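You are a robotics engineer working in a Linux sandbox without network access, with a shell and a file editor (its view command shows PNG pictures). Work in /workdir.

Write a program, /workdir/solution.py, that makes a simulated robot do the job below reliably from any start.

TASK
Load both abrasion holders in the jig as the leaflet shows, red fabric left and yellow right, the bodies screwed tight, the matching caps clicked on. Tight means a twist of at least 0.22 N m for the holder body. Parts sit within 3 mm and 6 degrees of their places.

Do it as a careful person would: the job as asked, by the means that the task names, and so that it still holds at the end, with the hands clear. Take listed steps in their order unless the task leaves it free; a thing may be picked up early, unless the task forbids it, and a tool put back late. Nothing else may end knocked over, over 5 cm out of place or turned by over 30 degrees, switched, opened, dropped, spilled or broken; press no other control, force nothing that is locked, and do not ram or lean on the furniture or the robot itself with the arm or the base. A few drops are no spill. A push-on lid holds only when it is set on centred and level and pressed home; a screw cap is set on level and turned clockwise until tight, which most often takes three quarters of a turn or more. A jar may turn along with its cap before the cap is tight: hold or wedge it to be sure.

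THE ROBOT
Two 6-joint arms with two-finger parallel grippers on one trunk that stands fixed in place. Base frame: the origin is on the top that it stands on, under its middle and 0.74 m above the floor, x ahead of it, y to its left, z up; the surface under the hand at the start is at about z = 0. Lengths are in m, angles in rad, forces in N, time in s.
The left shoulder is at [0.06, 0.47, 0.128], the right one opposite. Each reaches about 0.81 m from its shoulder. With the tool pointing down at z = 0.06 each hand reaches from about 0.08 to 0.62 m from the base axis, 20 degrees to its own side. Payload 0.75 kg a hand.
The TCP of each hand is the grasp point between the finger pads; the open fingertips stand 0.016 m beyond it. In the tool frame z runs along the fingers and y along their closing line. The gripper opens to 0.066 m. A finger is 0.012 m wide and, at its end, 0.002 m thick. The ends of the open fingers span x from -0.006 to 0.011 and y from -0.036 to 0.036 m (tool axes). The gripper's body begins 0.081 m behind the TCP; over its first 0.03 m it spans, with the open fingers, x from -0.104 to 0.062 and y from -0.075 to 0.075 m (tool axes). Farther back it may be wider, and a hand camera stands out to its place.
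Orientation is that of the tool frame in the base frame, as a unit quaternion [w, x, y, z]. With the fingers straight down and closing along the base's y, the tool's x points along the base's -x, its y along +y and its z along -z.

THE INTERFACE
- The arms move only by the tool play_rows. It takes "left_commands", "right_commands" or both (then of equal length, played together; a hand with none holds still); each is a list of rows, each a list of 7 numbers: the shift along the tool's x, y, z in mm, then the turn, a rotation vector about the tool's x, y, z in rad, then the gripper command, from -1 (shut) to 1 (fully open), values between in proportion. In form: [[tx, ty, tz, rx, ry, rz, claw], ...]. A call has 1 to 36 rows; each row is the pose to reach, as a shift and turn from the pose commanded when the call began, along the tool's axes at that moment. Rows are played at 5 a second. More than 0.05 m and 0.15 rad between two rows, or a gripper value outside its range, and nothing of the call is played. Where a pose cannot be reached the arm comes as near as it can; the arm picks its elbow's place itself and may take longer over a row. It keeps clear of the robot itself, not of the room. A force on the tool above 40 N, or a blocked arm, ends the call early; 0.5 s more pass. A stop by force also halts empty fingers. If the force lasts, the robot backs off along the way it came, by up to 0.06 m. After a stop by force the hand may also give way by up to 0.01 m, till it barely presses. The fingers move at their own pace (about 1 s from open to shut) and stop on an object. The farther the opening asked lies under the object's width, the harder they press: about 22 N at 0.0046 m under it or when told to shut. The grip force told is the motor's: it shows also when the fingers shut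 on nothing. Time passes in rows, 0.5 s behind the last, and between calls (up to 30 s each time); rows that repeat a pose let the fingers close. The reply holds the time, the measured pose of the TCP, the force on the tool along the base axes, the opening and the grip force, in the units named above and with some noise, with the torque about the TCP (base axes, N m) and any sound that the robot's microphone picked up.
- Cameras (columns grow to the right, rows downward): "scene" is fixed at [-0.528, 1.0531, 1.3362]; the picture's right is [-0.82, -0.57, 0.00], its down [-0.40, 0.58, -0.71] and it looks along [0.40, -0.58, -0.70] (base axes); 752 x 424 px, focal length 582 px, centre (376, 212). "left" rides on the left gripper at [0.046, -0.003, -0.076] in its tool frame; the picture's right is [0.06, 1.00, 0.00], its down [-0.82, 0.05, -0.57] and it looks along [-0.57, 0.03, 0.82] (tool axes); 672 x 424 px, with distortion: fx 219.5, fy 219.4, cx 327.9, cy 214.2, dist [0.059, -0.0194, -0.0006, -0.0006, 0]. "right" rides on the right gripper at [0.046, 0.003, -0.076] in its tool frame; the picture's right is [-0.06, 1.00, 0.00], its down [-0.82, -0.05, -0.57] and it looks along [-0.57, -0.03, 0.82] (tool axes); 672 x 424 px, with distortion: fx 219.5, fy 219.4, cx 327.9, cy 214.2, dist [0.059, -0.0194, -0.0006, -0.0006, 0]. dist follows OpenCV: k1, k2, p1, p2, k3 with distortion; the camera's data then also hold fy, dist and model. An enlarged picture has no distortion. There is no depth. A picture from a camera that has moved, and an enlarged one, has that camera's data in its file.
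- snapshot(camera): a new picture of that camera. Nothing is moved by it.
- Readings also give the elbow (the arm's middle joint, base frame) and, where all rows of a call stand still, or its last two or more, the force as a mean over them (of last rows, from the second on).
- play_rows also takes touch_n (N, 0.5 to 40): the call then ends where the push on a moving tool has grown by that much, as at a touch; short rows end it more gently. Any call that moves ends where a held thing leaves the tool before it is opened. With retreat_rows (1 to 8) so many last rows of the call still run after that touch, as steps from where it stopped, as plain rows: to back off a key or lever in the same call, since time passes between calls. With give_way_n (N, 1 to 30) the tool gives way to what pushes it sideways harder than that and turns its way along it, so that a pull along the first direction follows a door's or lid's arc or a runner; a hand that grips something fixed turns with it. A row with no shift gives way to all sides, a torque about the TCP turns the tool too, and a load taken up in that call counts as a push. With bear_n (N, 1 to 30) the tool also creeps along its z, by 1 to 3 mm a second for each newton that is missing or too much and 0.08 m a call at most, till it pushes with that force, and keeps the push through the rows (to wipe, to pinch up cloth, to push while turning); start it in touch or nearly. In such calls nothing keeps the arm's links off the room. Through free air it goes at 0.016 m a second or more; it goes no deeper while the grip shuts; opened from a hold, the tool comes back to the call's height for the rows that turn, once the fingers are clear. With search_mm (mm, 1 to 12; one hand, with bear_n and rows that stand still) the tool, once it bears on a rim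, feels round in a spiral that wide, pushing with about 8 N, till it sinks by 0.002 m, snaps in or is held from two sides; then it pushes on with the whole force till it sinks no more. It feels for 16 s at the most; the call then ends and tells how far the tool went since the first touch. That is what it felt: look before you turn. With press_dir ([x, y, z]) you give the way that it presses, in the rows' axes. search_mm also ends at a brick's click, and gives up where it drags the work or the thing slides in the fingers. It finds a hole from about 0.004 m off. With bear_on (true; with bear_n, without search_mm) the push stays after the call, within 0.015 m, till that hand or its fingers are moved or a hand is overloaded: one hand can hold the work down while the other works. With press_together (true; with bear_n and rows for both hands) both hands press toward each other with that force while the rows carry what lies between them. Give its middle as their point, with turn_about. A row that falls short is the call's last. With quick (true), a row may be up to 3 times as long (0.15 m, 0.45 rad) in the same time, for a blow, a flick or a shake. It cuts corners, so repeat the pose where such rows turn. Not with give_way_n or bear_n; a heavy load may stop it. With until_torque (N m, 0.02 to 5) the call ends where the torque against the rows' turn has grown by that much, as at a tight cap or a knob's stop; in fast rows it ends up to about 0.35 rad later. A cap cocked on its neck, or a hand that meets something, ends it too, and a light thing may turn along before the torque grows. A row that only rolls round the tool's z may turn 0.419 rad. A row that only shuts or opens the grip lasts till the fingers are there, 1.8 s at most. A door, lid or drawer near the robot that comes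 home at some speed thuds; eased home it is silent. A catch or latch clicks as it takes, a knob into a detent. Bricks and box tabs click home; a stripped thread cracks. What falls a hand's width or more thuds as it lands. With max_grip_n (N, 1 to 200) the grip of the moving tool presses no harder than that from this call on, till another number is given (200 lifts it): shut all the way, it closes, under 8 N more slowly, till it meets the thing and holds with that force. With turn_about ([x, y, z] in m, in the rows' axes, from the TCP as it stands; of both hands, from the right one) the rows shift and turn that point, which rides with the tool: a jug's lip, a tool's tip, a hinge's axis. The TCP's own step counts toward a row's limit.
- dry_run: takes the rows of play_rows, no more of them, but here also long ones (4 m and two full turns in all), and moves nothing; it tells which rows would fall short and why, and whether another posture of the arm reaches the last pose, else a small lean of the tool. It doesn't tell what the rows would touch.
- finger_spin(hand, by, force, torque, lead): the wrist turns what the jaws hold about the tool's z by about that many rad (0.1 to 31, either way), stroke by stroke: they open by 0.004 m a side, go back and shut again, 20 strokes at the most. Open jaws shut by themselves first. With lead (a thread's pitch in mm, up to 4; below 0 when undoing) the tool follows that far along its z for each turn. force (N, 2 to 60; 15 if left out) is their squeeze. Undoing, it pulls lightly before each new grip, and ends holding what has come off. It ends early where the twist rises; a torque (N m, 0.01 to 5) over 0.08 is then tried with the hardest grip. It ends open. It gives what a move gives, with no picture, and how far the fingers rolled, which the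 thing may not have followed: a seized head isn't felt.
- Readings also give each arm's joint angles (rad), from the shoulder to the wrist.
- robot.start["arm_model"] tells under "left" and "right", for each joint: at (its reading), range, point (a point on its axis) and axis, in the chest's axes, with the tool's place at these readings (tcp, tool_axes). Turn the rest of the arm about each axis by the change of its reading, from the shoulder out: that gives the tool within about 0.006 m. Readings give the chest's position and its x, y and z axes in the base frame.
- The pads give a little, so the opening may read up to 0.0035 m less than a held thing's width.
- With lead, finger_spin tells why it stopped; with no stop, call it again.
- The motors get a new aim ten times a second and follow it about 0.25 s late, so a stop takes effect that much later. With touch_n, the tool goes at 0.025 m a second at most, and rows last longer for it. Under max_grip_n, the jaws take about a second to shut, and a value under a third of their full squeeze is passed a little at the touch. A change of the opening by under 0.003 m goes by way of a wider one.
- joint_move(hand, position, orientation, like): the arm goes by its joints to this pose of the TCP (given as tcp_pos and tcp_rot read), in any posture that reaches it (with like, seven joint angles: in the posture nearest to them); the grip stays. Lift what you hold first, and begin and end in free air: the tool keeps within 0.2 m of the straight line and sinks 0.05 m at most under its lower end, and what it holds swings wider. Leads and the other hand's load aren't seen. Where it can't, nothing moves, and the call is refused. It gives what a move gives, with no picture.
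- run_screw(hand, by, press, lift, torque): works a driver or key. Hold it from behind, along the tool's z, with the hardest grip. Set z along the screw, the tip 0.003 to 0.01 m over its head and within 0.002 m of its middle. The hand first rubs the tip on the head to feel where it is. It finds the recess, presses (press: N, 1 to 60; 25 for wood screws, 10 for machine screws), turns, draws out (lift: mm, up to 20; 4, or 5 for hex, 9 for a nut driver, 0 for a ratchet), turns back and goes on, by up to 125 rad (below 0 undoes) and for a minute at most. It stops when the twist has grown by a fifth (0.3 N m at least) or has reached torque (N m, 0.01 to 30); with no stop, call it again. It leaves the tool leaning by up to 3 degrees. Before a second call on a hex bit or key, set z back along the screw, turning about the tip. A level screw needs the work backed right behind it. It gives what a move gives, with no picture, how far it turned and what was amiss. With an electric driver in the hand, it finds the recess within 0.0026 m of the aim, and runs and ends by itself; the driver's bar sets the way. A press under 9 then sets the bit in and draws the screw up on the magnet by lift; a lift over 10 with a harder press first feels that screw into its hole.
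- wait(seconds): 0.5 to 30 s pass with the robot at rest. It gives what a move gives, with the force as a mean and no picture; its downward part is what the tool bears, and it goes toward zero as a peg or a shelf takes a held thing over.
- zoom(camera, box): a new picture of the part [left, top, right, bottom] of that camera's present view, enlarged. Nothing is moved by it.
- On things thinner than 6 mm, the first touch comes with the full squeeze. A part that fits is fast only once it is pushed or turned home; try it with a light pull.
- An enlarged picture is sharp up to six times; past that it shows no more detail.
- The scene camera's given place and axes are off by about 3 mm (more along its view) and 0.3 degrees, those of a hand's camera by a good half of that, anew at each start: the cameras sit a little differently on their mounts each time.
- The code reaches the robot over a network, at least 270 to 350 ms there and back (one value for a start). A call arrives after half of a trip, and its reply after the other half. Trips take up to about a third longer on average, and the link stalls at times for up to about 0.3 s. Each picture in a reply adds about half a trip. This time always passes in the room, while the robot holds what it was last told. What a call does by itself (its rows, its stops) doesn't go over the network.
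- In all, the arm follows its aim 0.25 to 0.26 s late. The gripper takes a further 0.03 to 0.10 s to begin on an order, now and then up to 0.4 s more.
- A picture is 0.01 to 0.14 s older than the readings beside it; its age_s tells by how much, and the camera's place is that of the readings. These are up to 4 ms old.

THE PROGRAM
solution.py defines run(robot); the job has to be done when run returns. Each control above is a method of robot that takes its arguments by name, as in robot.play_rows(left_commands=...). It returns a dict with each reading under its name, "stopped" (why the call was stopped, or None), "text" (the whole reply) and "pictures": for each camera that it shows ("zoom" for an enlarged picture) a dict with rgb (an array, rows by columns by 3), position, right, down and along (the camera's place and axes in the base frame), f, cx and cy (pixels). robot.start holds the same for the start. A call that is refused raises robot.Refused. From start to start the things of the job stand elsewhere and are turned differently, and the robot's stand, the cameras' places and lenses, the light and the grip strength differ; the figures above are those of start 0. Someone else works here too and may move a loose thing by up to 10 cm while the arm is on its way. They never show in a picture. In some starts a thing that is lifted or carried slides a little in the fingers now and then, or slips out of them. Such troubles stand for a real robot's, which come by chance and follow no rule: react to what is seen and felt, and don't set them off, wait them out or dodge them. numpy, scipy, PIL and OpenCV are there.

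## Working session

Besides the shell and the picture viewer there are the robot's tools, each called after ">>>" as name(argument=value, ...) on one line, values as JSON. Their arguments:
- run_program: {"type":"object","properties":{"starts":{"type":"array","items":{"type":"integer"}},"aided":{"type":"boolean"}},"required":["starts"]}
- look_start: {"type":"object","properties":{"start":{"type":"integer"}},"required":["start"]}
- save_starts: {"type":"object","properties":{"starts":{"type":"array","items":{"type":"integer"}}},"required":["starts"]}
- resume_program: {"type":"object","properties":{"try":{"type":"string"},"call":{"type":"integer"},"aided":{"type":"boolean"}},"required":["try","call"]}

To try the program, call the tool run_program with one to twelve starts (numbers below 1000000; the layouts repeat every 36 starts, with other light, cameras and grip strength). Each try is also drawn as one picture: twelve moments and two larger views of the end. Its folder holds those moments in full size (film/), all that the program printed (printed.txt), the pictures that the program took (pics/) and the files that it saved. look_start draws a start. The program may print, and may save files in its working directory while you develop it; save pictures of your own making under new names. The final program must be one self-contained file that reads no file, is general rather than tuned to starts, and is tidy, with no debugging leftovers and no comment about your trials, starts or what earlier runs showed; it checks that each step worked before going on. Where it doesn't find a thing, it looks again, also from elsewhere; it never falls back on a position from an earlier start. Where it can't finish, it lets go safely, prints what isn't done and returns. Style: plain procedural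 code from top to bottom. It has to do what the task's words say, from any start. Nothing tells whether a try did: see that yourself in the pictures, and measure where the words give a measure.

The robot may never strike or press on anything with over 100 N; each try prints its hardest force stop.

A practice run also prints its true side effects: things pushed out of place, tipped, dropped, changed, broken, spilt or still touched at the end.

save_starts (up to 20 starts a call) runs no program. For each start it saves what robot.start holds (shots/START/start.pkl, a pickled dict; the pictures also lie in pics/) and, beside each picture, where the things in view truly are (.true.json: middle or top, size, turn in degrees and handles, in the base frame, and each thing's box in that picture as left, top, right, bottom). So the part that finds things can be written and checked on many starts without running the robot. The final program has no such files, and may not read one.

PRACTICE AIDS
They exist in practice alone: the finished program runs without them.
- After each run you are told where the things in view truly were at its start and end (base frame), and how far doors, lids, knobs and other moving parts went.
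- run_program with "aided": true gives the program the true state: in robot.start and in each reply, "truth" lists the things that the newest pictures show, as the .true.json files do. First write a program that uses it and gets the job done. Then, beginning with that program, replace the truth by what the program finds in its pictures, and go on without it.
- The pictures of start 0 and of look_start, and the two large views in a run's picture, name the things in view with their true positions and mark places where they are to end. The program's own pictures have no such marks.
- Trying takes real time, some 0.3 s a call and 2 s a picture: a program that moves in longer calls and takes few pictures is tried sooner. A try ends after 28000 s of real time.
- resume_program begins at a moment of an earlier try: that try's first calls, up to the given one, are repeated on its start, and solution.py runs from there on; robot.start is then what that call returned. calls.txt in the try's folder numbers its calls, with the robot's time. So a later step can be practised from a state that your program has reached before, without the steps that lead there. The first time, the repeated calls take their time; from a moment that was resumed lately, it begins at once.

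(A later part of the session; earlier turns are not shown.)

```bash
cd /workdir/dev; cat p3b.py
```

```text
# ---------------------------------------------------------------- gripping and setting down

# How each kind is held: fingertips above its foot, width there, opening to go round it, place along the tool's x.
GRIPS = {kind: SimpleNamespace(tips=tips, width=width, opening=opening, x=x) for kind, (tips, width, opening, x) in {
    "nut": (0.0095, 0.0436, 0.06, 0.004),
    "fabric": (-0.0012, 0.038, 0.054, 0.0045),
    "foam": (-0.0004, 0.038, 0.054, 0.0045),
    "insert": (0.0095, 0.012, 0.028, 0.004),
    "body": (0.005, 0.052, 0.066, 0.001),
    "spindle": (0.068, 0.01, 0.026, 0.003),
    "weight": (0.006, 0.052, 0.066, 0.003),
    "cap": (0.003, 0.018, 0.034, 0.004),
}.items()}
DISCS = ("fabric", "foam")
UPPER = ("spindle", "weight", "cap")        # these go in high enough for the tool to lean as it likes
HEADINGS = np.arange(-18, 18) * np.pi / 18


def tilt(part):
    return np.arccos(np.clip(part.R[2, 2], -1, 1))


def top(part):
    return corners(part)[:, 2].max()


def in_tool(part, p, R):
    return placed(part.kind, (part.p - p) @ R, R.T @ part.R)


def load_pose(hand):
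    return in_world(hand.held, *pose(hand))


def upright_lean(held):
    """The tool's lean at which a held part stands upright."""
    return np.arctan2(-held.R[0, 2], -held.R[2, 2])


def grip_pose(part, yaw, lean):
    grip, R, axis = GRIPS[part.kind], downward(yaw, lean), part.R[:, 2]
    askew = upright_lean(in_tool(part, part.p, R))
    if abs(askew) < 0.21:
        return part.p + axis * grip.tips - R @ [grip.x, 0, TIP], R
    if tilt(part) < 0.2:
        return part.p + axis * (grip.tips + 0.002 * abs(askew)) - R @ [grip.x + 0.004 * np.sign(askew), 0, TIP], R
    along = 0 if part.kind in DISCS else max(0.62 * height(part.kind), grip.tips + 0.004)
    return part.p + axis * along - R @ [grip.x, 0, TIP - 0.0045], R


def grip_poses(part, leans):
    """The poses of the tool in which it can take a part. A tilted one is taken across its tilt."""
    if tilt(part) < 0.2:
        return [grip_pose(part, yaw, lean) for yaw in HEADINGS for lean in leans]
    toward = np.arctan2(part.R[1, 2], part.R[0, 2])
    lean = 0 if part.kind in DISCS or tilt(part) > 0.75 else tilt(part)
    return [grip_pose(part, toward, -lean), grip_pose(part, toward + np.pi, lean)]


def hover_level(part):
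    """The height from which the open hand looks at a part."""
    return max(top(part) + 0.012, CRUISE) + TIP


def best_pose(hand, poses, level, obstacles, kind, preferred, shunned=()):
    """Of these poses, each approached from level, the one with most room and near the preferred heading; or None."""
    plans = []
    for p, R in poses:
        if can_stand(hand, np.r_[p[:2], level], R):
            room, yaw = clearance(obstacles, p, R, GRIPS[kind].opening, None, GRIPS[kind].width), unwrapped(hand, p, R)
            merit = (min(room, 0.012) - 0.002 * abs(yaw - preferred) - 0.006 * abs(leaning(R))
                     - 0.005 * sum(abs(wrap(yaw - other)) < 0.5 for other in shunned))
            plans.append(SimpleNamespace(hand=hand, p=p, R=R, yaw=yaw, room=room, merit=merit))
    return max(plans, key=lambda plan: plan.merit, default=None)


def plan_grip(hand, part, obstacles, leans=(0,), shunned=()):
    preferred = np.arctan2(part.R[1, 2], part.R[0, 2]) if tilt(part) > 0.75 else bearing(hand, part.p)
    return best_pose(hand, grip_poses(part, leans), hover_level(part), obstacles, part.kind, preferred, shunned)


def choose_grip(job, part, takers):
    """The best grip of either hand, rather a taker's; the tool leans only where it has to."""
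    for leans in ((0,), (0, 0.3, 0.55, -0.35)):
        plans = [plan_grip(hand, part, posts(job, part), leans, job.failed_headings) for hand in job.hands]
        plans = [plan for plan in plans if plan and plan.room > -0.005]
        if any(plan.room > 0.003 for plan in plans):
            break
    if not plans or tilt(part) > 2.1:
        raise Trouble(f"the {part.name} cannot be gripped as it lies")
    bonus = 0.02 if part.kind == "spindle" else 0.008
    return max(plans, key=lambda plan: plan.merit + bonus * any(plan.hand is hand for hand in takers)
               + 0.01 * min(ceiling(plan.hand, plan.p, plan.R), 0.2))


def locate(job, view, part):
    """Find where exactly a part is, from close above it. Returns how far that is from where it was thought to be."""
    if part.place == "loose":
        others = [other for other in job.parts if other.place == "jig"]
        seen = fit_part([view], part, np.array([0.003, 0.003, 0.0007, 0.03, 0.03, 0.03]), 0.003, others)
    elif part.place == "mat":
        seen = fit_standing(view, part, 0.009)
    elif part.kind == "spindle":
        seen = fit_part([view], part, np.array([0.001, 0.001, 0, 0.02, 0.02, 0]), 0.003, floor=0.03)
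    else:
        seen = disc_on_rack([view], part.name, part.pedestal)
        play_in_tilt = 0.06 if tilt(seen) > 0.2 else 0
        seen = fit_part([view], seen, np.array([0.004, 0.004, 0.0005 + play_in_tilt / 60, play_in_tilt, play_in_tilt, 0]), 0.003)
    note('   seen', view.index, part.name, seen.support, (seen.p - part.p) * 1000, seen.R[:, 2])  #dbg
    if seen.support < 0.45:
        part.place = "lost" if part.place == "loose" else part.place
        raise Trouble(f"the {part.name} is not where it was")
    shift = np.linalg.norm(seen.p - part.p) + 0.03 * np.linalg.norm(seen.R[:, 2] - part.R[:, 2])
    part.p, part.R = seen.p, seen.R
    return shift


def holds(hand, kind):
    return -0.0038 < hand.width - GRIPS[kind].width < 0.0015


def check_grip(hand, kind):
    if not holds(hand, kind):
        raise Trouble(f"the {hand.name} hand does not hold the {kind}")


def pick(job, part, takers):
    """Look at a part from above, grip it and lift it. Returns the hand that holds it."""
    for _ in range(3):
        plan = choose_grip(job, part, takers)
        hand = plan.hand
        note('pick', hand.name, part.name, part.p * 1000, 'yaw', plan.yaw, leaning(plan.R), 'room', plan.room * 1000, 't', hand.robot.t)  #dbg
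        hand.trim, hand.opening = np.zeros(3), GRIPS[part.kind].opening
        job.failed_headings.append(plan.yaw)
        travel(job, hand, np.r_[plan.p[:2], hover_level(part)], plan.R)
        job.failed_headings.pop()
        view = look_at_jig(job, hand)
        if locate(job, view, part) < 0.007:
            break
    if job.wary:
        check_surroundings(job, view, part.p)
    goal, R = max(grip_poses(part, [leaning(plan.R)]), key=lambda option: np.trace(option[1].T @ plan.R))
    near = goal + UP * (0.028 if part.kind == "spindle" and tilt(part) < 0.2 else 0.006)
    on_mat = part.kind in DISCS and part.place == "mat"
    part.place = "lost"
    job.failed_headings.append(plan.yaw)
    if near[2] < top(part) + TIP + 0.007:
        settle(hand, np.r_[goal[:2], top(part) + TIP + 0.008], R, 0.002, 3)
    settle(hand, near, R, 0.0012, 4)
    move(hand, goal - UP * 0.0015 * on_mat, R, 0.008)
    note('   lower', (pose(hand)[0] - goal) * 1000)  #dbg
    if pose(hand)[0][2] > goal[2] + 0.003:
        raise Trouble(f"the fingers do not get round the {part.name}")
    set_opening(hand, 0.0)
    note('   gripped', part.name, hand.width * 1000, hand.reply[hand.name + '_grip_force'], (pose(hand)[0] - goal) * 1000)  #dbg
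    check_grip(hand, part.kind)
    held = in_tool(part, *pose(hand))
    held.p[1], held.R = 0, turn(np.cross(held.R[:, 2], unit(held.R[:, 2] * [1, 0, 1]))) @ held.R
    hand.load, hand.held, hand.gripped, part.place = part, held, held, "hand"
    move(hand, goal + UP * (0.032 if part.kind == "spindle" else 0.025), R, 0.008)
    check_grip(hand, part.kind)
    job.failed_headings = []
    return hand


def fit_load(view, gripped):
    """Fit a held part as it was gripped or, if the picture speaks clearly against that, as slid or turned between the pads."""
    (p, R), kind = view.tool, gripped.kind
    expected, pivot = in_world(gripped, p, R), p + R[:, 2] * TIP

    def fit(start, spread, search):
        seen = fit_part([view], start, np.array(spread), search, axes=R[:, [0, 2, 1]], pivot=pivot)
        between = (pivot - expected.p) @ expected.R[:, 2]
        seen.shift = np.linalg.norm(seen.p - expected.p + (seen.R[:, 2] - expected.R[:, 2]) * between)
        seen.merit = seen.support - 6 * seen.shift - 0.3 * np.linalg.norm(seen.R[:, 2] - expected.R[:, 2])
        return seen

    def best(fits):
        return max(fits, key=lambda seen: seen.merit)

    def moved(shift, angle):
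        about = turn(R[:, 1] * angle)
        return placed(kind, pivot + about @ (expected.p - pivot) + R[:, 0] * shift, about @ expected.R)

    swings = (0, -0.04, 0.04, -0.08, 0.08) if kind == "spindle" else (0,)
    close = best(fit(moved(0, angle), [0.0015, 0.0006, 0.0006, 0.01, 0.01, 0.02], 0.003) for angle in swings)
    if close.support > 0.68:
        return close
    sinking = 0.0006 if kind in DISCS else 0.005
    slid = best(fit(moved(shift, angle), [0.008, sinking, 0.0006, 0.01, 0.01, 0.08], 0.008)
                for angle in (0, -0.12, 0.12, -0.27, 0.27) for shift in (0, -0.007, 0.007))
    ray = unit(centre(slid) - view.p)
    slid = best(fit(placed(kind, slid.p + ray * depth, slid.R), [0.001, 0.0008, 0.0005, 0.01, 0.01, 0.04], 0.001)
                for depth in ((0,) if kind in DISCS else (0, -0.003, 0.003, -0.006, 0.006)))
    note('   slid?', close.support, slid.support, (centre(slid) - centre(expected)) @ R * 1000, upright_lean(in_tool(slid, p, R)) - upright_lean(gripped))  #dbg
    return slid if slid.merit > close.merit + 0.05 else close


def measure_load(hand):
    """Find how the part sits in the fingers. Returns whether it shows there."""
    kind = hand.held.kind
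    check_grip(hand, kind)
    view = look_closely(hand, centre(load_pose(hand)), np.hypot(radius(kind), height(kind) / 3))
    seen = fit_load(view, hand.gripped)
    note('   held', view.index, kind, seen.support, (centre(seen) - centre(in_world(hand.gripped, *view.tool))) @ view.tool[1] * 1000, upright_lean(in_tool(seen, *view.tool)))  #dbg
    LOG[view.index].update(held=seen, gripped=hand.gripped)  #dbg
    if seen.support > 0.4:
        hand.held = in_tool(seen, *view.tool)
        hand.gripped = hand.held if seen.shift > 0.003 else hand.gripped
    return seen.support > 0.4


def let_go(hand, place):
    """Open the fingers and rise clear of the part."""
    part, at = hand.load, load_pose(hand)
    part.p, part.R, part.place, hand.load = at.p, at.R, place, None
    set_opening(hand, GRIPS[part.kind].opening)
    rise(hand, hover_level(part) + 0.004)


def rise(hand, level):
    p, R = aimed_pose(hand)
    move(hand, np.r_[p[:2], max(min(level, ceiling(hand, p, R) + 0.01), p[2])], R, 0.012)


def stays_lying(held):
    return held.kind in UPPER and abs(upright_lean(held)) > 1.0


def resting_pose(held, spot, yaw):
    """The tool's pose that puts a held part on the mat, as upright as it can be got. Discs fall flat by themselves."""
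    R = downward(yaw, 0 if held.kind in DISCS or stays_lying(held) else np.clip(upright_lean(held), -0.35, 0.8))
    lowest = (np.r_[corners(held), [[-0.0015, 0, TIP], [0.0105, 0, TIP]]] @ R[2]).min()
    return np.r_[(spot - R @ centre(held))[:2], -lowest], R


def plan_stopover(job, giver, takers, obstacles):
    """A free spot on the mat where the giver can put its part and a taker can grip it again among these obstacles."""
    held, now, best = giver.held, posts(job), None
    headings = [0.0 if upright_lean(held) > 0 else np.pi] if stays_lying(held) else HEADINGS
    spots = [np.array([x, y, 0.0]) for x in np.arange(0.08, 0.36, 0.0125) for y in np.arange(-0.3, 0.301, 0.0125)]
    size = max(radius(held.kind), height(held.kind) / 2)
    gaps = [(np.linalg.norm(obstacles[:, :2] - spot[:2], axis=1) - obstacles[:, 2]).min() - size for spot in spots]
    for taker in takers:
        usable = [(min(gap, 0.035) - 0.03 * np.linalg.norm(spot - job.jig), spot) for gap, spot in zip(gaps, spots)
                  if gap > 0.006 and min(ceiling(giver, spot), ceiling(taker, spot)) > CRUISE + 0.035]
        for _, spot in sorted(usable, key=lambda entry: -entry[0])[:120:3]:
            poses = [resting_pose(held, spot, yaw) for yaw in headings]
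            there = in_world(held, *poses[0]) if stays_lying(held) else placed(held.kind, spot)
            give = best_pose(giver, poses, cruising_level(giver), now, held.kind, bearing(giver, spot))
            take = plan_grip(taker, there, obstacles)
            if give and take and (best is None or min(give.merit, take.merit) > best.merit + 0.001):
                best = SimpleNamespace(spot=spot, yaw=give.yaw, merit=min(give.merit, take.merit),
                                       room=min(give.room, take.room))
            if best and best.merit > 0.009:
                return best
    if best is None or best.room < -0.002:
        raise Trouble(f"there is no free spot for the {giver.load.name}")
    return best


def set_down(job, hand, takers, obstacles):
    """Put the held part on the mat where one of the takers gets at it."""
    part, stopover = hand.load, plan_stopover(job, hand, takers, obstacles)
    note('set down', hand.name, part.name, stopover.spot * 1000, 'yaw', stopover.yaw, 'room', stopover.room * 1000, 't', hand.robot.t)  #dbg
    p, R = resting_pose(hand.held, stopover.spot, stopover.yaw)
    travel(job, hand, np.r_[p[:2], cruising_level(hand)], R)
    view = look_at_jig(job, hand)
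    if job.wary:
        check_surroundings(job, view, stopover.spot)
    shows = holds(hand, part.kind) and measure_load(hand)
    p, R = resting_pose(hand.held, stopover.spot, stopover.yaw)
    settle(hand, p + UP * 0.008, R, 0.002, 3)
    move(hand, p - UP * 0.0025, R, 0.006)
    note('   down', (pose(hand)[0] - p) * 1000)  #dbg
    stands = shows and part.kind != "spindle" and tilt(load_pose(hand)) < (0.9 if part.kind in DISCS else 0.2)
    let_go(hand, "mat" if stands else "lost")
    if stands:
        part.p[2], part.R = 0.0, np.eye(3)


# ---------------------------------------------------------------- building a holder

# Height of each kind's foot when it is set in, and of the rim or tip that it has to pass on the way there.
SEATS = {"nut": (0.008, 0.0123), "fabric": (0.0105, 0.022), "foam": (0.0125, 0.022), "insert": (0.0162, 0.022),
         "body": (0.021, 0.0345), "spindle": (0.038, 0.0575), "weight": (0.092, 0.13), "cap": (0.12, 0.13)}
BODY_TIGHT = 0.0165             # the body's foot when it is screwed home
TIGHT = 0.4                     # N m read when the body's twist is well above what is asked


def tool_for(held, foot, yaw):
    """The tool's pose that stands a held part upright with its foot there, and a nut with its flats as the pocket's."""
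    lean = upright_lean(held) if abs(upright_lean(held)) > 0.02 else 0
    if held.kind == "nut":
        axes = downward(yaw, lean) @ held.R
        yaw -= wrap(np.arctan2(axes[1, 0], axes[0, 0]), np.pi / 3)
    R = downward(yaw, lean)
    return foot - R @ held.p, R


def is_fit_to_set_in(held):
    return -0.6 < upright_lean(held) < 1.8 if held.kind in UPPER else abs(upright_lean(held)) < 0.15
< truncated lines 305-358 >
...np.array(hand.reply[hand.name + '_force']), hand.heard)  #dbg
        if load_pose(hand).p[2] < foot[2] + 0.002:
            return True
    return False


def feel_for_hole(hand):
    """Let the held part, which bears on a rim, feel round for its hole."""
    down = -forward(hand, hand.command)[1][2]
    play(hand, [hand.command] * 3, bear_n=7, search_mm=4, press_dir=down.tolist())
    hand.aim, hand.command, hand.lifting, hand.adrift = hand.q.copy(), hand.q - hand.lag, False, True


def lower_in(hand, axis, yaw):
    """Lower the lined-up part to its seat; a disc only to the nut's collar. Returns whether it got there."""
    kind = hand.held.kind
    seat, entry = SEATS[kind]
    if kind in DISCS:
        move(hand, *tool_for(hand.held, np.r_[axis, entry + max(TIP - hand.held.p[2], 0)], yaw), 0.006)
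        note('   over the nut', (load_pose(hand).p - np.r_[axis, entry]) * 1000)  #dbg
        return True
    if kind == "body":
        settle(hand, *tool_for(hand.held, np.r_[axis, seat + 0.005], yaw), 0.0007, 4, point=hand.held.p)
    first = seat if entry - seat < 0.008 or kind == "body" else entry - 0.005
    if not press_to(hand, np.r_[axis, first], yaw):
        feel_for_hole(hand)
        axis = load_pose(hand).p[:2]
    elif first == seat:
        return True
    if not press_to(hand, np.r_[axis, seat], yaw) and "snap" not in hand.heard:
        return False
    for beyond in (0.004, 0.006, 0.008, 0.011) if kind == "cap" else ():
        if "snap" not in hand.heard:
            move(hand, *tool_for(hand.held, np.r_[axis, seat - beyond], yaw), 0.006)
            note('   pressed on', beyond * 1000, (load_pose(hand).p[2] - seat) * 1000, np.array(hand.reply[hand.name + '_force']), hand.heard)  #dbg
    return True


def set_in(job, hand, holder, yaw):
    """Set the held part into its holder and let go of it once it is seated."""
    entry = SEATS[hand.held.kind][1]
    note('set in', hand.name, hand.load.name, holder.side, 'yaw', yaw, upright_lean(hand.held), 't', hand.robot.t)  #dbg
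    travel(job, hand, *tool_for(hand.held, np.r_[holder.axis, entry + 0.016], yaw))
    for _ in range(3):
        yaw = line_up(job, hand, np.r_[holder.axis, entry + 0.004], yaw)
        if lower_in(hand, holder.axis, yaw):
            check_grip(hand, hand.held.kind)
            return let_go(hand, "unchecked")
        move(hand, *tool_for(hand.held, np.r_[load_pose(hand).p[:2], entry + 0.016], yaw), 0.008)
        anchor(hand)
    raise Trouble(f"the {hand.load.name} does not go in")


def hover_over(job, holder, part, aside=0.0):
    """Bring an empty hand over a part in the holder, looking from the usual side or aside from it. Returns the hand."""
    plans = [plan_seating(hand, holder, usual_hold(part.kind), posts(job, part), aside) for hand in job.hands]
    plan = max(filter(None, plans), key=lambda plan: plan.merit + 0.01 * (plan.hand is job.working), default=None)
    if plan is None:
        raise Trouble("the jig is out of reach")
    plan.hand.opening = OPEN
    travel(job, plan.hand, np.r_[plan.p[:2], min(hover_level(part) + 0.004, ceiling(plan.hand, plan.p))], plan.R)
    look_at_jig(job, plan.hand)
    return plan.hand


def press_on(hand, path, depth=0.0035):
    """Lead the closed fingertips through these points, bearing on what is there. Returns how far above the last they stay."""
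    R = downward(heading(aimed_pose(hand)[1]))
    path = [point - R @ [0.0045, 0, TIP] for point in path]
    set_opening(hand, 0.0)
    settle(hand, path[0] + UP * 0.008, R, 0.002, 3)
    for p in path:
        move(hand, p - UP * depth, R, 0.005)
    above = pose(hand)[0][2] - path[-1][2]
    rise(hand, max(path[0][2] + 0.016, CRUISE + TIP))
    note('   felt', above * 1000, hand.heard)  #dbg
    return above


def roll(hand, by, step, **options):
    """Turn the tool clockwise, as seen from above, by its last joint alone. Returns why it was stopped, or None."""
    change, count = np.r_[np.zeros(5), -by * hand.side], int(np.ceil(abs(by) / step)) or 1
    hand.aim = hand.aim + change
    commands = [hand.command + change * (i + 1) / count for i in range(count)]
    return play(hand, commands + commands[-1:], **options)


def screw_down(hand, holder):
    """Screw the body down, stroke by stroke. Returns whether it got tight."""
    grip, twists = np.r_[holder.axis, 0.025 + TIP], [0.0]
    hand.opening, first_roll = OPEN, hand.side * hand.aim[5]
    move(hand, grip + UP * 0.03, downward(heading(aimed_pose(hand)[1])), 0.012)
    turned = 0.0  #dbg
    for _ in range(9):
        roll(hand, hand.side * hand.aim[5] - 2.5, 0.14)
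        R = downward(heading(aimed_pose(hand)[1]))
        settle(hand, grip, R, 0.0008, 4)
        set_opening(hand, 0.0)
        check_grip(hand, "body")
        move(hand, grip - UP * 0.002, R)
        begun, steps = hand.q[5], []  #dbg
        twists.append(0.0)
        if roll(hand, 4.8, 0.14, until_torque=0.15):
            steps.append(hand.torque)  #dbg
            for _ in range(14):
                if twists[-1] < TIGHT:
                    roll(hand, 0.02, 0.02)
                    twists[-1] = max(twists[-1], hand.torque)
                    steps.append(hand.torque)  #dbg
        turned += abs(begun - hand.q[5]); note('   stroke', turned, hand.torque, np.array(steps), (pose(hand)[0] - grip) * 1000)  #dbg
        set_opening(hand, OPEN)
        # A weak grip slips before the full twist; then two strokes in a row have to come near it.
        tight = twists[-1] >= TIGHT or min(twists[-2:]) > 0.75 * TIGHT
        if tight:
            break
    rise(hand, 0.075 + TIP)
    roll(hand, hand.side * hand.aim[5] - first_roll, 0.14)
    anchor(hand)
    return tight


def secure(hand, holder, part):
    """Press a disc down, screw a body tight or click a cap on. Returns whether the part feels right."""
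    kind = part.kind
    level = (BODY_TIGHT if kind == "body" else SEATS[kind][0]) + height(kind)
    if kind in DISCS:
        lying = part.p + part.R[:, 2] * height(kind)
        drawn = [lying, np.r_[holder.axis, lying[2]]] if lying[2] > level + 0.003 else []
        return abs(press_on(hand, drawn + [np.r_[holder.axis, level]])) < 0.002
    if kind == "body":
        if not screw_down(hand, holder):
            return False
        return abs(press_on(hand, [np.r_[holder.axis, level] + aimed_pose(hand)[1][:, 0] * [0.006, 0.006, 0]])) < 0.0025
    if kind == "cap" and "snap" not in hand.heard:
        press_on(hand, [np.r_[holder.axis, level]], 0.012)
    return kind != "cap" or "snap" in hand.heard


def shows_colour(view, disc):
    """Whether the face of a disc shows in its colour where it is thought to lie."""
    prepare(view)
    face = disc.p + np.c_[np.r_[hexagon(0.004), hexagon(0.01)], np.full(12, height(disc.kind))]
    share = sample(view.colours[colour_of(disc)], project(view, face)[None]).mean()
    note('   colour', view.index, disc.name, share, {c: round(float(sample(m, project(view, face)[None]).mean()), 2) for c, m in view.colours.items()})  #dbg
    return share > 0.5


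def shows_in_place(job, hand, holder, part):
    """Check in a picture that the part sits in its place, and learn where exactly the next one has to go."""
    if hand.opening < 0.02:
        set_opening(hand, OPEN)
    view = look_at_jig(job, hand)
    expected = placed(part.kind, np.r_[holder.axis, BODY_TIGHT if part.kind == "body" else SEATS[part.kind][0]])
    note('   truth', [(t['name'], ((t['centre'][:2] - job.jig[:2]) * 1000).round(1).tolist(), t['foot_top_z'], t['tilt']) for t in getattr(hand.robot, 'truth', []) if np.hypot(*(np.array(t['centre'][:2]) - holder.axis)) < 0.035 and abs(t['foot_top_z'][0] - expected.p[2]) < 0.012 and part.name.split()[-1] in t['name']])  #dbg
    if part.kind in DISCS:
        part.p, part.R = expected.p, expected.R
        return shows_colour(view, part)
    seen = fit_part([view], expected, np.array([0.001, 0.001, 0, 0, 0, 0.02]), 0.002, holder.parts, floor=0.0123)
    note('   inspect', view.index, part.name, seen.support, seen.x * 1000)  #dbg
    if seen.support < 0.45 or np.linalg.norm(seen.p - expected.p) > 0.002:
        return False
    part.p, part.R = seen.p, seen.R
    if part.kind in ("nut", "body"):
        holder.axis = seen.p[:2]
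    if part.kind in ("spindle", "weight"):
        spindle = part if part.kind == "spindle" else holder.parts[-1]
        view = look_closely(hand, spindle.p + UP * 0.085, 0.015)
        others = [other for other in (*holder.parts, part) if other is not spindle]
        seen = fit_part([view], spindle, np.array([0.002, 0.002, 0, 0, 0, 0]), 0.003, others, floor=0.11)
        note('   spindle top', view.index, seen.support, seen.x * 1000)  #dbg
        if seen.support > 0.4:
            holder.axis = seen.p[:2]
    return True


def is_at_seat(job, holder, part):
    """Whether a part that was searched for lies in its place; a disc may also lie where it can be drawn in."""
    off, above = np.linalg.norm(part.p[:2] - holder.axis), part.p[2] - SEATS[part.kind][0]
    if part.kind in DISCS and job.wary:
        return off < 0.014 and above < 0.015 and tilt(part) < 0.5
    return off < 0.002 and above < 0.0025 and tilt(part) < 0.1


def install(job, holder, name):
    """Put the next part into the holder and make sure that it is in."""
    candidates = [part for part in job.parts if part.name == name and part.place != "jig"]
    if not candidates:
        raise Trouble(f"no {name} was found")
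    part = max(candidates, key=lambda part: (part.place in ("unchecked", "loose"), part.p[1] * holder.side))
    if part.place == "unchecked" or part.place == "loose" and is_at_seat(job, holder, part):
        part.place = "unchecked"
        hand = hover_over(job, holder, part)
    else:
        hand, yaw = fetch(job, holder, part)
        set_in(job, hand, holder, yaw)
        part.p, part.R = np.r_[holder.axis, SEATS[part.kind][0]], np.eye(3)
        if abs(leaning(pose(hand)[1])) > 0.2:
            hand = hover_over(job, holder, part)
    if not (secure(hand, holder, part) and (shows_in_place(job, hand, holder, part) or any(
            shows_in_place(job, hover_over(job, holder, part, aside), holder, part) for aside in (1.0, -1.0)))):
        part.place = "lost"
        raise Trouble(f"the {name} does not sit as it should")
    part.place = "jig"
    holder.parts.append(part)
    for hand in job.hands:
        hand.heard = ""


def clear_the_jig(job):
    """Move aside any weight or cap that the gripper would not get at once the spindles stand in the holders."""
    towers = [[*holder.axis, r, up] for holder in job.holders for r, up in ((0.011, 0.136), (0.028, 0.116))]
    for part in [part for part in job.parts if part.place == "mat"]:
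        later = np.r_[posts(job, part), towers]
        plans = [plan_grip(hand, part, later) for hand in job.hands]
        if any(plans) and all(plan.room < 0.002 for plan in filter(None, plans)):
            set_down(job, pick(job, part, job.hands), job.hands, later)


# ---------------------------------------------------------------- the job

def make_safe(job):
    """After a mishap: put what is still held on the mat, or open the fingers and rise."""
    hand, job.wary = job.working, False
    if hand is None:
        return
    hand.opening = 0.0 if hand.load else hand.opening
    set_opening(hand, hand.opening)
    if hand.load and hand.width > 0.5 * GRIPS[hand.load.kind].width:
        return set_down(job, hand, [hand], posts(job))
    if hand.load:
        at = load_pose(hand)
        hand.load.p, hand.load.R, hand.load.place, hand.load = at.p * [1, 1, 0], at.R, "lost", None
    if hand.width > 0.002:
        set_opening(hand, min(max(hand.opening, hand.width + 0.012), OPEN))
    rise(hand, pose(hand)[0][2] + 0.04)


def persist(job, step, *arguments):
    """Do a step; if it goes wrong, find out how things lie now and try again."""
    for attempt in range(7):
        try:
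            if attempt:
                make_safe(job)
                lost = [part for part in job.parts if part.place == "lost"]
                if not lost or not all(find_again(job, part) for part in lost):
                    survey(job)
            job.wary = attempt < 3
            return step(job, *arguments)
        except (Trouble, job.hands[0].robot.Refused) as trouble:
            note('!! trouble', trouble)  #dbg
            failure = trouble
    raise failure


def new_job(robot):
    job = SimpleNamespace(hands=[new_hand(robot, name) for name in ("left", "right")], jig=None, leaflet=None,
                          parts=[], holders=[], working=None, wary=True, failed_headings=[])
    for side, colour in ((1, "red"), (-1, "yellow")):
        names = ["nut", colour + " fabric", "foam", "insert", "body", "spindle", "weight", colour + " cap"]
        job.holders.append(SimpleNamespace(side=side, colour=colour, names=names, parts=[], axis=None))
    return job


def get_ready(job):
    for hand in job.hands:
        anchor(hand)
        move(hand, np.array([0.27, 0.42 * hand.side, 0.2]), downward(0), 0.04)
    find_jig(job)
    for holder in job.holders:
        holder.axis = job.jig[:2] + [0, POCKET * holder.side]
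    views = []
    for hand in sorted(job.hands, key=lambda hand: hand is not job.working):
        views += calibrate(job, hand)
    survey(job, views)


def finish(job):
    """Leave nothing in the fingers and take the hands away from the work."""
    hand = job.working
    try:
        if hand is not None and len(job.holders[-1].parts) < len(job.holders[-1].names):
            make_safe(job)
        if hand is not None:
            park(job, hand)
    except (Trouble, hand.robot.Refused) as trouble:
        print("The hand could not be taken away:", trouble)


def run(robot):
    robot = Counting(robot)  #dbg
    job = new_job(robot)
    if RESUME: job = restore(robot, RESUME)  #dbg
    try:
        if not RESUME:  #dbg-if
            get_ready(job)
        for step, name in enumerate(job.holders[0].names):
            if step > STOP: break  #dbg
            if name == "spindle":
                persist(job, clear_the_jig)
            for holder in job.holders:
                if len(holder.parts) > step: continue  #dbg
                checkpoint(job, holder.names[step])  #dbg
                persist(job, install, holder, holder.names[step])
    except (Trouble, robot.Refused) as trouble:
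        print("Stopped:", trouble)
    except Exception as e: import traceback; print('CRASH', [l.strip() for l in traceback.format_exc().split('\n') if 'File' in l][-2:], repr(e)[:200]); dump(robot); return  #dbg
    finish(job)
    for holder in job.holders:
        missing = holder.names[len(holder.parts):]
        if missing:
            print(f"Not done in the {holder.colour} holder:", ", ".join(missing))
    print('t', robot.t, [len(h.parts) for h in job.holders], [t[11:75] for t in TEXT if t.startswith('!!')][:6]); dump(robot)  #dbg
```

```bash
cd /workdir/dev; sed -n 300,362p p3b.py; cat p1.py
```

```text
    return foot - R @ held.p, R


def is_fit_to_set_in(held):
    return -0.6 < upright_lean(held) < 1.8 if held.kind in UPPER else abs(upright_lean(held)) < 0.15


def plan_seating(hand, holder, held, obstacles, aside=0.0):
    """How this hand best sets a part, held like that, into the holder; None if it cannot."""
    seat, entry = SEATS[held.kind]
    foot = np.r_[holder.axis, entry if held.kind in DISCS else seat]
    obstacles = obstacles[(np.linalg.norm(obstacles[:, :2] - holder.axis, axis=1) > 0.015) & (obstacles[:, 3] > 0.02)]
    poses = [tool_for(held, foot, yaw) for yaw in (HEADINGS if upright_lean(held) < 0.6 else [bearing(hand, foot)])]
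    plan = best_pose(hand, poses, poses[0][0][2] - foot[2] + entry + 0.016, obstacles, held.kind, -0.8 * holder.side + aside)
    return plan if plan and plan.room > 0 and is_fit_to_set_in(held) else None


def usual_hold(kind, lying=False):
    part = placed(kind, np.zeros(3), axes_toward([1, 0, 0] if lying else UP))
    return in_tool(part, *grip_pose(part, 0, 0))


def fetch(job, holder, part):
    """Get the part into a hand that can set it in, by way of the mat if need be. Returns that hand and its heading."""
    for _ in range(4):
        if part.place == "lost" and not find_again(job, part):
            raise Trouble(f"the {part.name} is lost")
        hold = usual_hold(part.kind, part.kind in UPPER and tilt(part) > 1.0)
        takers = [hand for hand in job.hands if plan_seating(hand, holder, hold, posts(job, part))]
        if not takers:
            raise Trouble(f"no hand gets the {part.name} into the jig")
        hand = pick(job, part, takers)
        plan = plan_seating(hand, holder, hand.held, posts(job))
        if plan:
            return hand, plan.yaw
        set_down(job, hand, takers, posts(job))
    raise Trouble(f"the {part.name} does not get to a hand that can set it in")


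def line_up(job, hand, foot, yaw):
    """Bring the held part to rest with its foot there, checked in pictures. Returns the tool's heading."""
    for attempt in range(4):
        look_at_jig(job, hand)
        if not measure_load(hand) or not is_fit_to_set_in(hand.held):
            raise Trouble(f"the {hand.load.name} does not sit in the fingers as it should")
        p, R = tool_for(hand.held, foot, yaw)
        yaw, miss = heading(R), np.linalg.norm((load_pose(hand).p - foot)[:2])
        if attempt and miss < 0.0007 + 0.0003 * attempt and np.linalg.norm(turn_vector(pose(hand)[1] @ R.T)) < 0.035:
            break
        settle(hand, p, R, 0.0007, 4, point=hand.held.p)
    note('   lined up', attempt, (load_pose(hand).p - foot) * 1000)  #dbg
    return yaw


def press_to(hand, foot, yaw):
    """Lower the held part gently until its foot is there. Returns whether it got there."""
    for beyond in (0.0025, 0.005):
        move(hand, *tool_for(hand.held, foot - UP * beyond, yaw), 0.006)
        note('   pressed', (load_pose(hand).p - foot) * 1000, np.array(hand.reply[hand.name + '_force']), hand.heard)  #dbg
        if load_pose(hand).p[2] < foot[2] + 0.002:
            return True
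    return False

"""Load two abrasion holders in the jig, in the order of the leaflet.

Each arm first calibrates its joint offsets by looking at the jig. All parts are then found,
gripped, measured in the fingers, set in and checked with the hand cameras.
Lengths are in metres; poses are true poses of the TCP unless they are called "read".
"""
from types import SimpleNamespace

import cv2
import numpy as np
from scipy.spatial.transform import Rotation
import pickle, time  #dbg
np.set_printoptions(suppress=True, linewidth=250)  #dbg
LOG = []  #dbg
TEXT = []  #dbg
def note(*a): TEXT.append(' '.join(str(np.round(x, 2)) if isinstance(x, (np.ndarray, float, np.floating)) else str(x) for x in a))  #dbg
def dump(robot, full=True): full and pickle.dump(dict(log=LOG, start={k: v for k, v in robot.start.items() if k != "pictures"}), open("log.pkl", "wb")); open('notes.txt', 'w').write('\n'.join(TEXT) + '\n')  #dbg

UP = np.array([0.0, 0.0, 1.0])
JOINTS = [0, 1, 3, 4, 5, 6]     # the joints of the arm model that move
TIP = 0.0154                    # fingertips beyond the TCP
OPEN = 0.066                    # widest opening
REACH = 0.594                   # farthest that the wrist is sent from the shoulder
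# Calibration: joint offsets, shoulder and elbow flex, shift of the base, turn of the camera mount,
# shift of the camera mount. These are the spreads expected of them.
CALIBRATION_SPREAD = np.array([0.06, 0.02, 0.02, 0.08, 0.05, 0.05, 0.02, 0.01, 0.03, 0.03, 0.002,
                               0.003, 0.003, 0.003, 0.0005, 0.0005, 0.0005])
# Joint offsets from which a pose is approached, so that friction always holds the joints back alike.
RUN_UP = np.array([0.008, -0.02, -0.035, 0.02, 0.045, 0.06])


class Trouble(Exception):
    """A step did not work."""


# ---------------------------------------------------------------- kinematics

def turn(vector):
    return cv2.Rodrigues(np.asarray(vector, float))[0]


def turn_vector(matrix):
    return Rotation.from_matrix(matrix).as_rotvec()


def unit(v):
    return v / (np.linalg.norm(v, axis=-1, keepdims=True) + 1e-12)


def wrap(angle, period=2 * np.pi):
    return (angle + period / 2) % period - period / 2


def downward(yaw, lean=0.0):
    """Tool axes with the camera looking toward the heading yaw, and the fingers down or leaning toward it."""
    return turn(UP * yaw) @ np.diag([-1.0, 1.0, -1.0]) @ turn([0, -lean, 0])


def heading(R):
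    return np.arctan2(-R[0, 1], R[1, 1])


def leaning(R):
    return np.arctan2(-R[2, 0], -R[2, 2])


def forward(hand, q):
    """Pose of the TCP, Jacobian and joint places for joint angles q."""
    R, t = np.eye(3), np.zeros(3)
    axes, points = np.zeros((6, 3)), np.zeros((6, 3))
    for i in range(6):
        axes[i], points[i] = R @ hand.axes[i], R @ hand.points[i] + t
        R = R @ turn(hand.axes[i] * (q[i] - hand.zero[i]))
        t = points[i] - R @ hand.points[i]
    p = R @ hand.tcp + t
    return p, R @ hand.tool, np.vstack([np.cross(axes, p - points).T, axes.T]), points


def inverse(hand, p, R, q):
    for _ in range(40):
        at, axes, jacobian, _ = forward(hand, q)
        error = np.r_[p - at, turn_vector(R @ axes.T)]
        if np.abs(error).max() < 1e-5:
            return q
        step = np.linalg.solve(jacobian.T @ jacobian + 1e-6 * np.eye(6), jacobian.T @ error)
        q = q + step * min(1.0, 0.3 / np.abs(step).max())
    raise Trouble("a pose is out of reach")


def levers(hand, q):
    """How far the wrist stands out from the shoulder and from the elbow."""
    points = forward(hand, q)[3]
    return np.linalg.norm((points[4] - points[1])[:2]), np.linalg.norm((points[4] - points[2])[:2])


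def joint_errors(hand, q):
    shoulder, elbow = levers(hand, q)
    errors = hand.calibration[:6].copy()
    errors[1:3] += hand.calibration[6:8] * [shoulder - 0.45, elbow - 0.28]
    return errors


def true_pose(hand, q):
    p, R = forward(hand, q + joint_errors(hand, q))[:2]
    return p + hand.calibration[8:11] + hand.trim, R


def joints_for(hand, p, R, near):
    """Read joint angles at which the tool truly has this pose."""
    q = inverse(hand, p - hand.calibration[8:11] - hand.trim, R, near)
    q = q - joint_errors(hand, q)
    if (q < hand.ranges[:, 0]).any() or (q > hand.ranges[:, 1]).any():
        raise Trouble("a pose is beyond a joint's range")
    return q


def shoulder(hand):
    return (hand.points[1] + hand.calibration[8:11])[:2]


def ceiling(hand, p, R=downward(0)):
    """The highest that the TCP gets over p with these tool axes."""
    fingers = R[:, 2] * hand.wrist_length
    out = np.linalg.norm((p - fingers)[:2] - shoulder(hand))
    return hand.points[1][2] + fingers[2] + np.sqrt(REACH ** 2 - out ** 2) if out < REACH else -1.0


def bearing(hand, p):
    x, y = p[:2] - shoulder(hand)
    return np.arctan2(y, x)


def unwrapped(hand, p, R):
    """The heading of a pose, counted as the wrist's last joint has to turn for it."""
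    return bearing(hand, p) + wrap(heading(R) - bearing(hand, p))


def can_stand(hand, p, R):
    return (p[2] <= ceiling(hand, p, R) and np.linalg.norm(p[:2] - shoulder(hand)) > 0.1
            and abs(unwrapped(hand, p, R) - bearing(hand, p)) < 2.8)


# ---------------------------------------------------------------- moving

def new_hand(robot, name):
    model = robot.start["arm_model"][name]
    chest = np.array(robot.start["chest position"])
    hand = SimpleNamespace(
        robot=robot, name=name, side=1 if name == "left" else -1,
        zero=np.array(model["at"])[JOINTS], axes=unit(np.array(model["axis"])[JOINTS]),
        ranges=np.array(model["range"])[JOINTS],
        points=np.array(model["point"])[JOINTS] + chest, tcp=np.array(model["tcp"]) + chest,
        tool=Rotation.from_matrix(np.array(model["tool_axes"]).T).as_matrix(),
        calibration=np.zeros(len(CALIBRATION_SPREAD)), trim=np.zeros(3), views=[],
        lag=np.zeros(6), lifting=False, adrift=True, opening=OPEN, heard="",
        load=None, held=None, gripped=None)
    hand.wrist_length = np.linalg.norm(hand.tcp - hand.points[4])
    take_reading(hand, robot.start)
    hand.command = hand.q.copy()
    hand.aim = hand.q.copy()
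    seen = robot.start["pictures"][name]
    p, R = forward(hand, hand.q)[:2]
    hand.mount = R.T @ (seen["position"] - p)
    hand.mount_axes = R.T @ picture_axes(seen)
    hand.mount_shift = np.zeros(3)
    hand.lens = lens(seen)
    return hand


def lens(picture):
    return dict(focus=np.array([picture["f"], picture.get("fy", picture["f"])]), size=picture["rgb"].shape[1::-1],
                centre=np.array([picture["cx"], picture["cy"]]), dist=picture.get("dist", np.zeros(5)))


def picture_axes(picture):
    return Rotation.from_matrix(np.array([picture["right"], picture["down"], picture["along"]]).T).as_matrix()


def joints_read(hand, p, R, coarse):
    """Joint angles refined by the tool's pose, which is read more finely, unless that leaves them in doubt."""
    try:
        fine = inverse(hand, p, R, coarse)
    except Trouble:
        return coarse
    return fine if np.abs(fine - coarse).max() < 0.1 else coarse


def take_reading(hand, reply):
    w, x, y, z = reply[hand.name + "_tcp_rot"]
    hand.q = joints_read(hand, np.array(reply[hand.name + "_tcp_pos"]), Rotation.from_quat([x, y, z, w]).as_matrix(),
                         np.array(reply[hand.name + "_joint angles"])[JOINTS])
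    hand.width = reply[hand.name + "_grip_width"]
    hand.torque = reply[hand.name + "_torque"][2]
    hand.heard += "".join(line for line in reply.get("text", "").splitlines() if line.startswith("heard"))
    hand.reply = reply  #dbg


def pose(hand):
    return true_pose(hand, hand.q)


def rows_for(hand, commands):
    p0, R0 = forward(hand, hand.command)[:2]
    claw = float(np.clip(2 * hand.opening / OPEN - 1, -1, 1))
    poses = [forward(hand, q)[:2] for q in commands]
    return [[*(R0.T @ (p - p0) * 1000).tolist(), *turn_vector(R0.T @ R).tolist(), claw] for p, R in poses]


def play(hand, commands, **options):
    """Play joint commands as rows. Returns why the call was stopped, or None."""
    for first in range(0, len(commands), 36):
        part = commands[first:first + 36]
        reply = hand.robot.play_rows(**{hand.name + "_commands": rows_for(hand, part)}, **options)
        take_reading(hand, reply)
        hand.command = part[-1]
        LOG.append(dict(kind='move', h=hand.name, cmd=part[-1], aim=hand.aim, q=hand.q, pose=pose(hand), r={k: v for k, v in reply.items() if k.startswith(hand.name) or k == 't'}, n=len(part)))  #dbg
        extra = [l for l in reply['text'].split('\n') if not l.startswith(('t:', 'left', 'right', 'chest', 'truth'))]  #dbg
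        if extra: note('   reply', len(LOG), reply['t'], extra)  #dbg
        if reply["stopped"]:
            hand.command, hand.aim, hand.lifting, hand.adrift = hand.q.copy(), hand.q.copy(), False, True
            return reply["stopped"]
    return None


def anchor(hand):
    """Rows count from the commanded pose, which is known only roughly after a stop: set it anew, in free air."""
    if hand.adrift:
        p, R = forward(hand, hand.command)[:2]
        x, y, z, w = Rotation.from_matrix(R).as_quat().tolist()
        reply = hand.robot.joint_move(hand=hand.name, position=p.tolist(), orientation=[w, x, y, z],
                                      like=np.insert(hand.command, 2, 0).tolist())
        before = hand.q  #dbg
        take_reading(hand, reply)
        note('   anchor', reply['t'], (hand.q - before) * 1000, (hand.q - hand.command) * 1000, [l for l in reply['text'].split('\n') if not l.startswith(('t:', 'left', 'right', 'chest', 'truth'))])  #dbg
        hand.adrift = False


def drive(hand, aims):
    """Take the joints through aims, which nothing should stop."""
    stopped = play(hand, commands_for(hand, aims))
    if stopped:
        raise Trouble(f"the {hand.name} arm was stopped ({stopped})")


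def commands_for(hand, aims):
    """Commands that take the joints through aims despite their friction, in rows of allowed length."""
    commands, last = [], hand.command
    for aim in aims:
        if abs(aim[1] - hand.aim[1]) > 0.002:
            hand.lifting = aim[1] < hand.aim[1]
        hand.aim = aim
        command = aim - hand.lag
        if hand.lifting:
            command[1] -= 0.008 + 0.065 * levers(hand, aim)[0]
        (p0, R0), (p1, R1) = forward(hand, last)[:2], forward(hand, command)[:2]
        steps = int(max(np.linalg.norm(p1 - p0) / 0.047, np.linalg.norm(turn_vector(R0.T @ R1)) / 0.146)) + 1
        commands += [last + (command - last) * (i + 1) / steps for i in range(steps)]
        last = command
    return commands


def line(hand, p0, R0, p1, R1, step):
    """Poses along a straight move, without its beginning."""
    roll = unwrapped(hand, p1, R1) - unwrapped(hand, p0, R0)
    rest = turn_vector(R1 @ R0.T @ turn(-UP * roll))
    count = int(max(np.linalg.norm(p1 - p0) / step, (abs(roll) + np.linalg.norm(rest)) / 0.135)) + 1
    return [(p0 + (p1 - p0) * s, turn(rest * s) @ turn(UP * roll * s) @ R0) for s in np.arange(1, count + 1) / count]


def aims_for(hand, poses):
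    aims = [hand.aim]
    for p, R in poses:
        aims.append(joints_for(hand, p, R, aims[-1]))
    return aims[1:]


def aimed_pose(hand):
    return true_pose(hand, hand.aim)


def move(hand, p, R, step=0.03):
    """Move the tool in a straight line."""
    aims = aims_for(hand, line(hand, *aimed_pose(hand), p, R, step))
    drive(hand, aims + aims[-1:] * 2)


def settle(hand, p, R, across, tries=5, point=np.zeros(3), lead=None):
    """Approach a pose from above again and again, learning the joints' lag, until this point of the tool is in place.

    The aims in lead are passed through first.
    """
    aims = aims_for(hand, line(hand, *aimed_pose(hand), p + UP * 0.008, R, 0.012)) if lead is None else lead
    goal = joints_for(hand, p, R, aims[-1])
    for attempt in range(tries):
        drive(hand, aims + [goal + RUN_UP * share for share in (1, 1, 0.65, 0.35, 0.12, 0, 0)])
        aims = []
        at, axes = pose(hand)
        error, twist = at + axes @ point - p - R @ point, turn_vector(axes @ R.T)
        note('   settle', attempt, error * 1000, (hand.q - goal) * 1000, hand.lag * 1000)  #dbg
        miss, limit = np.linalg.norm(error), across * (1 + 0.25 * attempt)
        if miss > 0.03:
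            hand.command, hand.aim, hand.lag, hand.adrift = hand.q.copy(), hand.q.copy(), np.zeros(6), True
            raise Trouble(f"the {hand.name} arm fell short")
        done = (np.linalg.norm(error[:2]) < limit and abs(error[2]) < limit + 0.0006
                and np.linalg.norm(twist[:2]) < 0.008 + 10 * limit and abs(twist[2]) < 0.008 + 10 * limit)
        if done and across < 0.002:
            return
        hand.lag = hand.lag + (hand.q - goal) * (0.9 if miss > 0.005 else 0.5 if attempt < 2 else 0.35)
        if done:
            return
    if miss > 0.004 + 2 * across:
        raise Trouble(f"the {hand.name} arm does not come to rest where it is sent")


def set_opening(hand, opening):
    hand.opening = opening
    if play(hand, [hand.command] * 2):
        raise Trouble(f"the {hand.name} hand was stopped")
```

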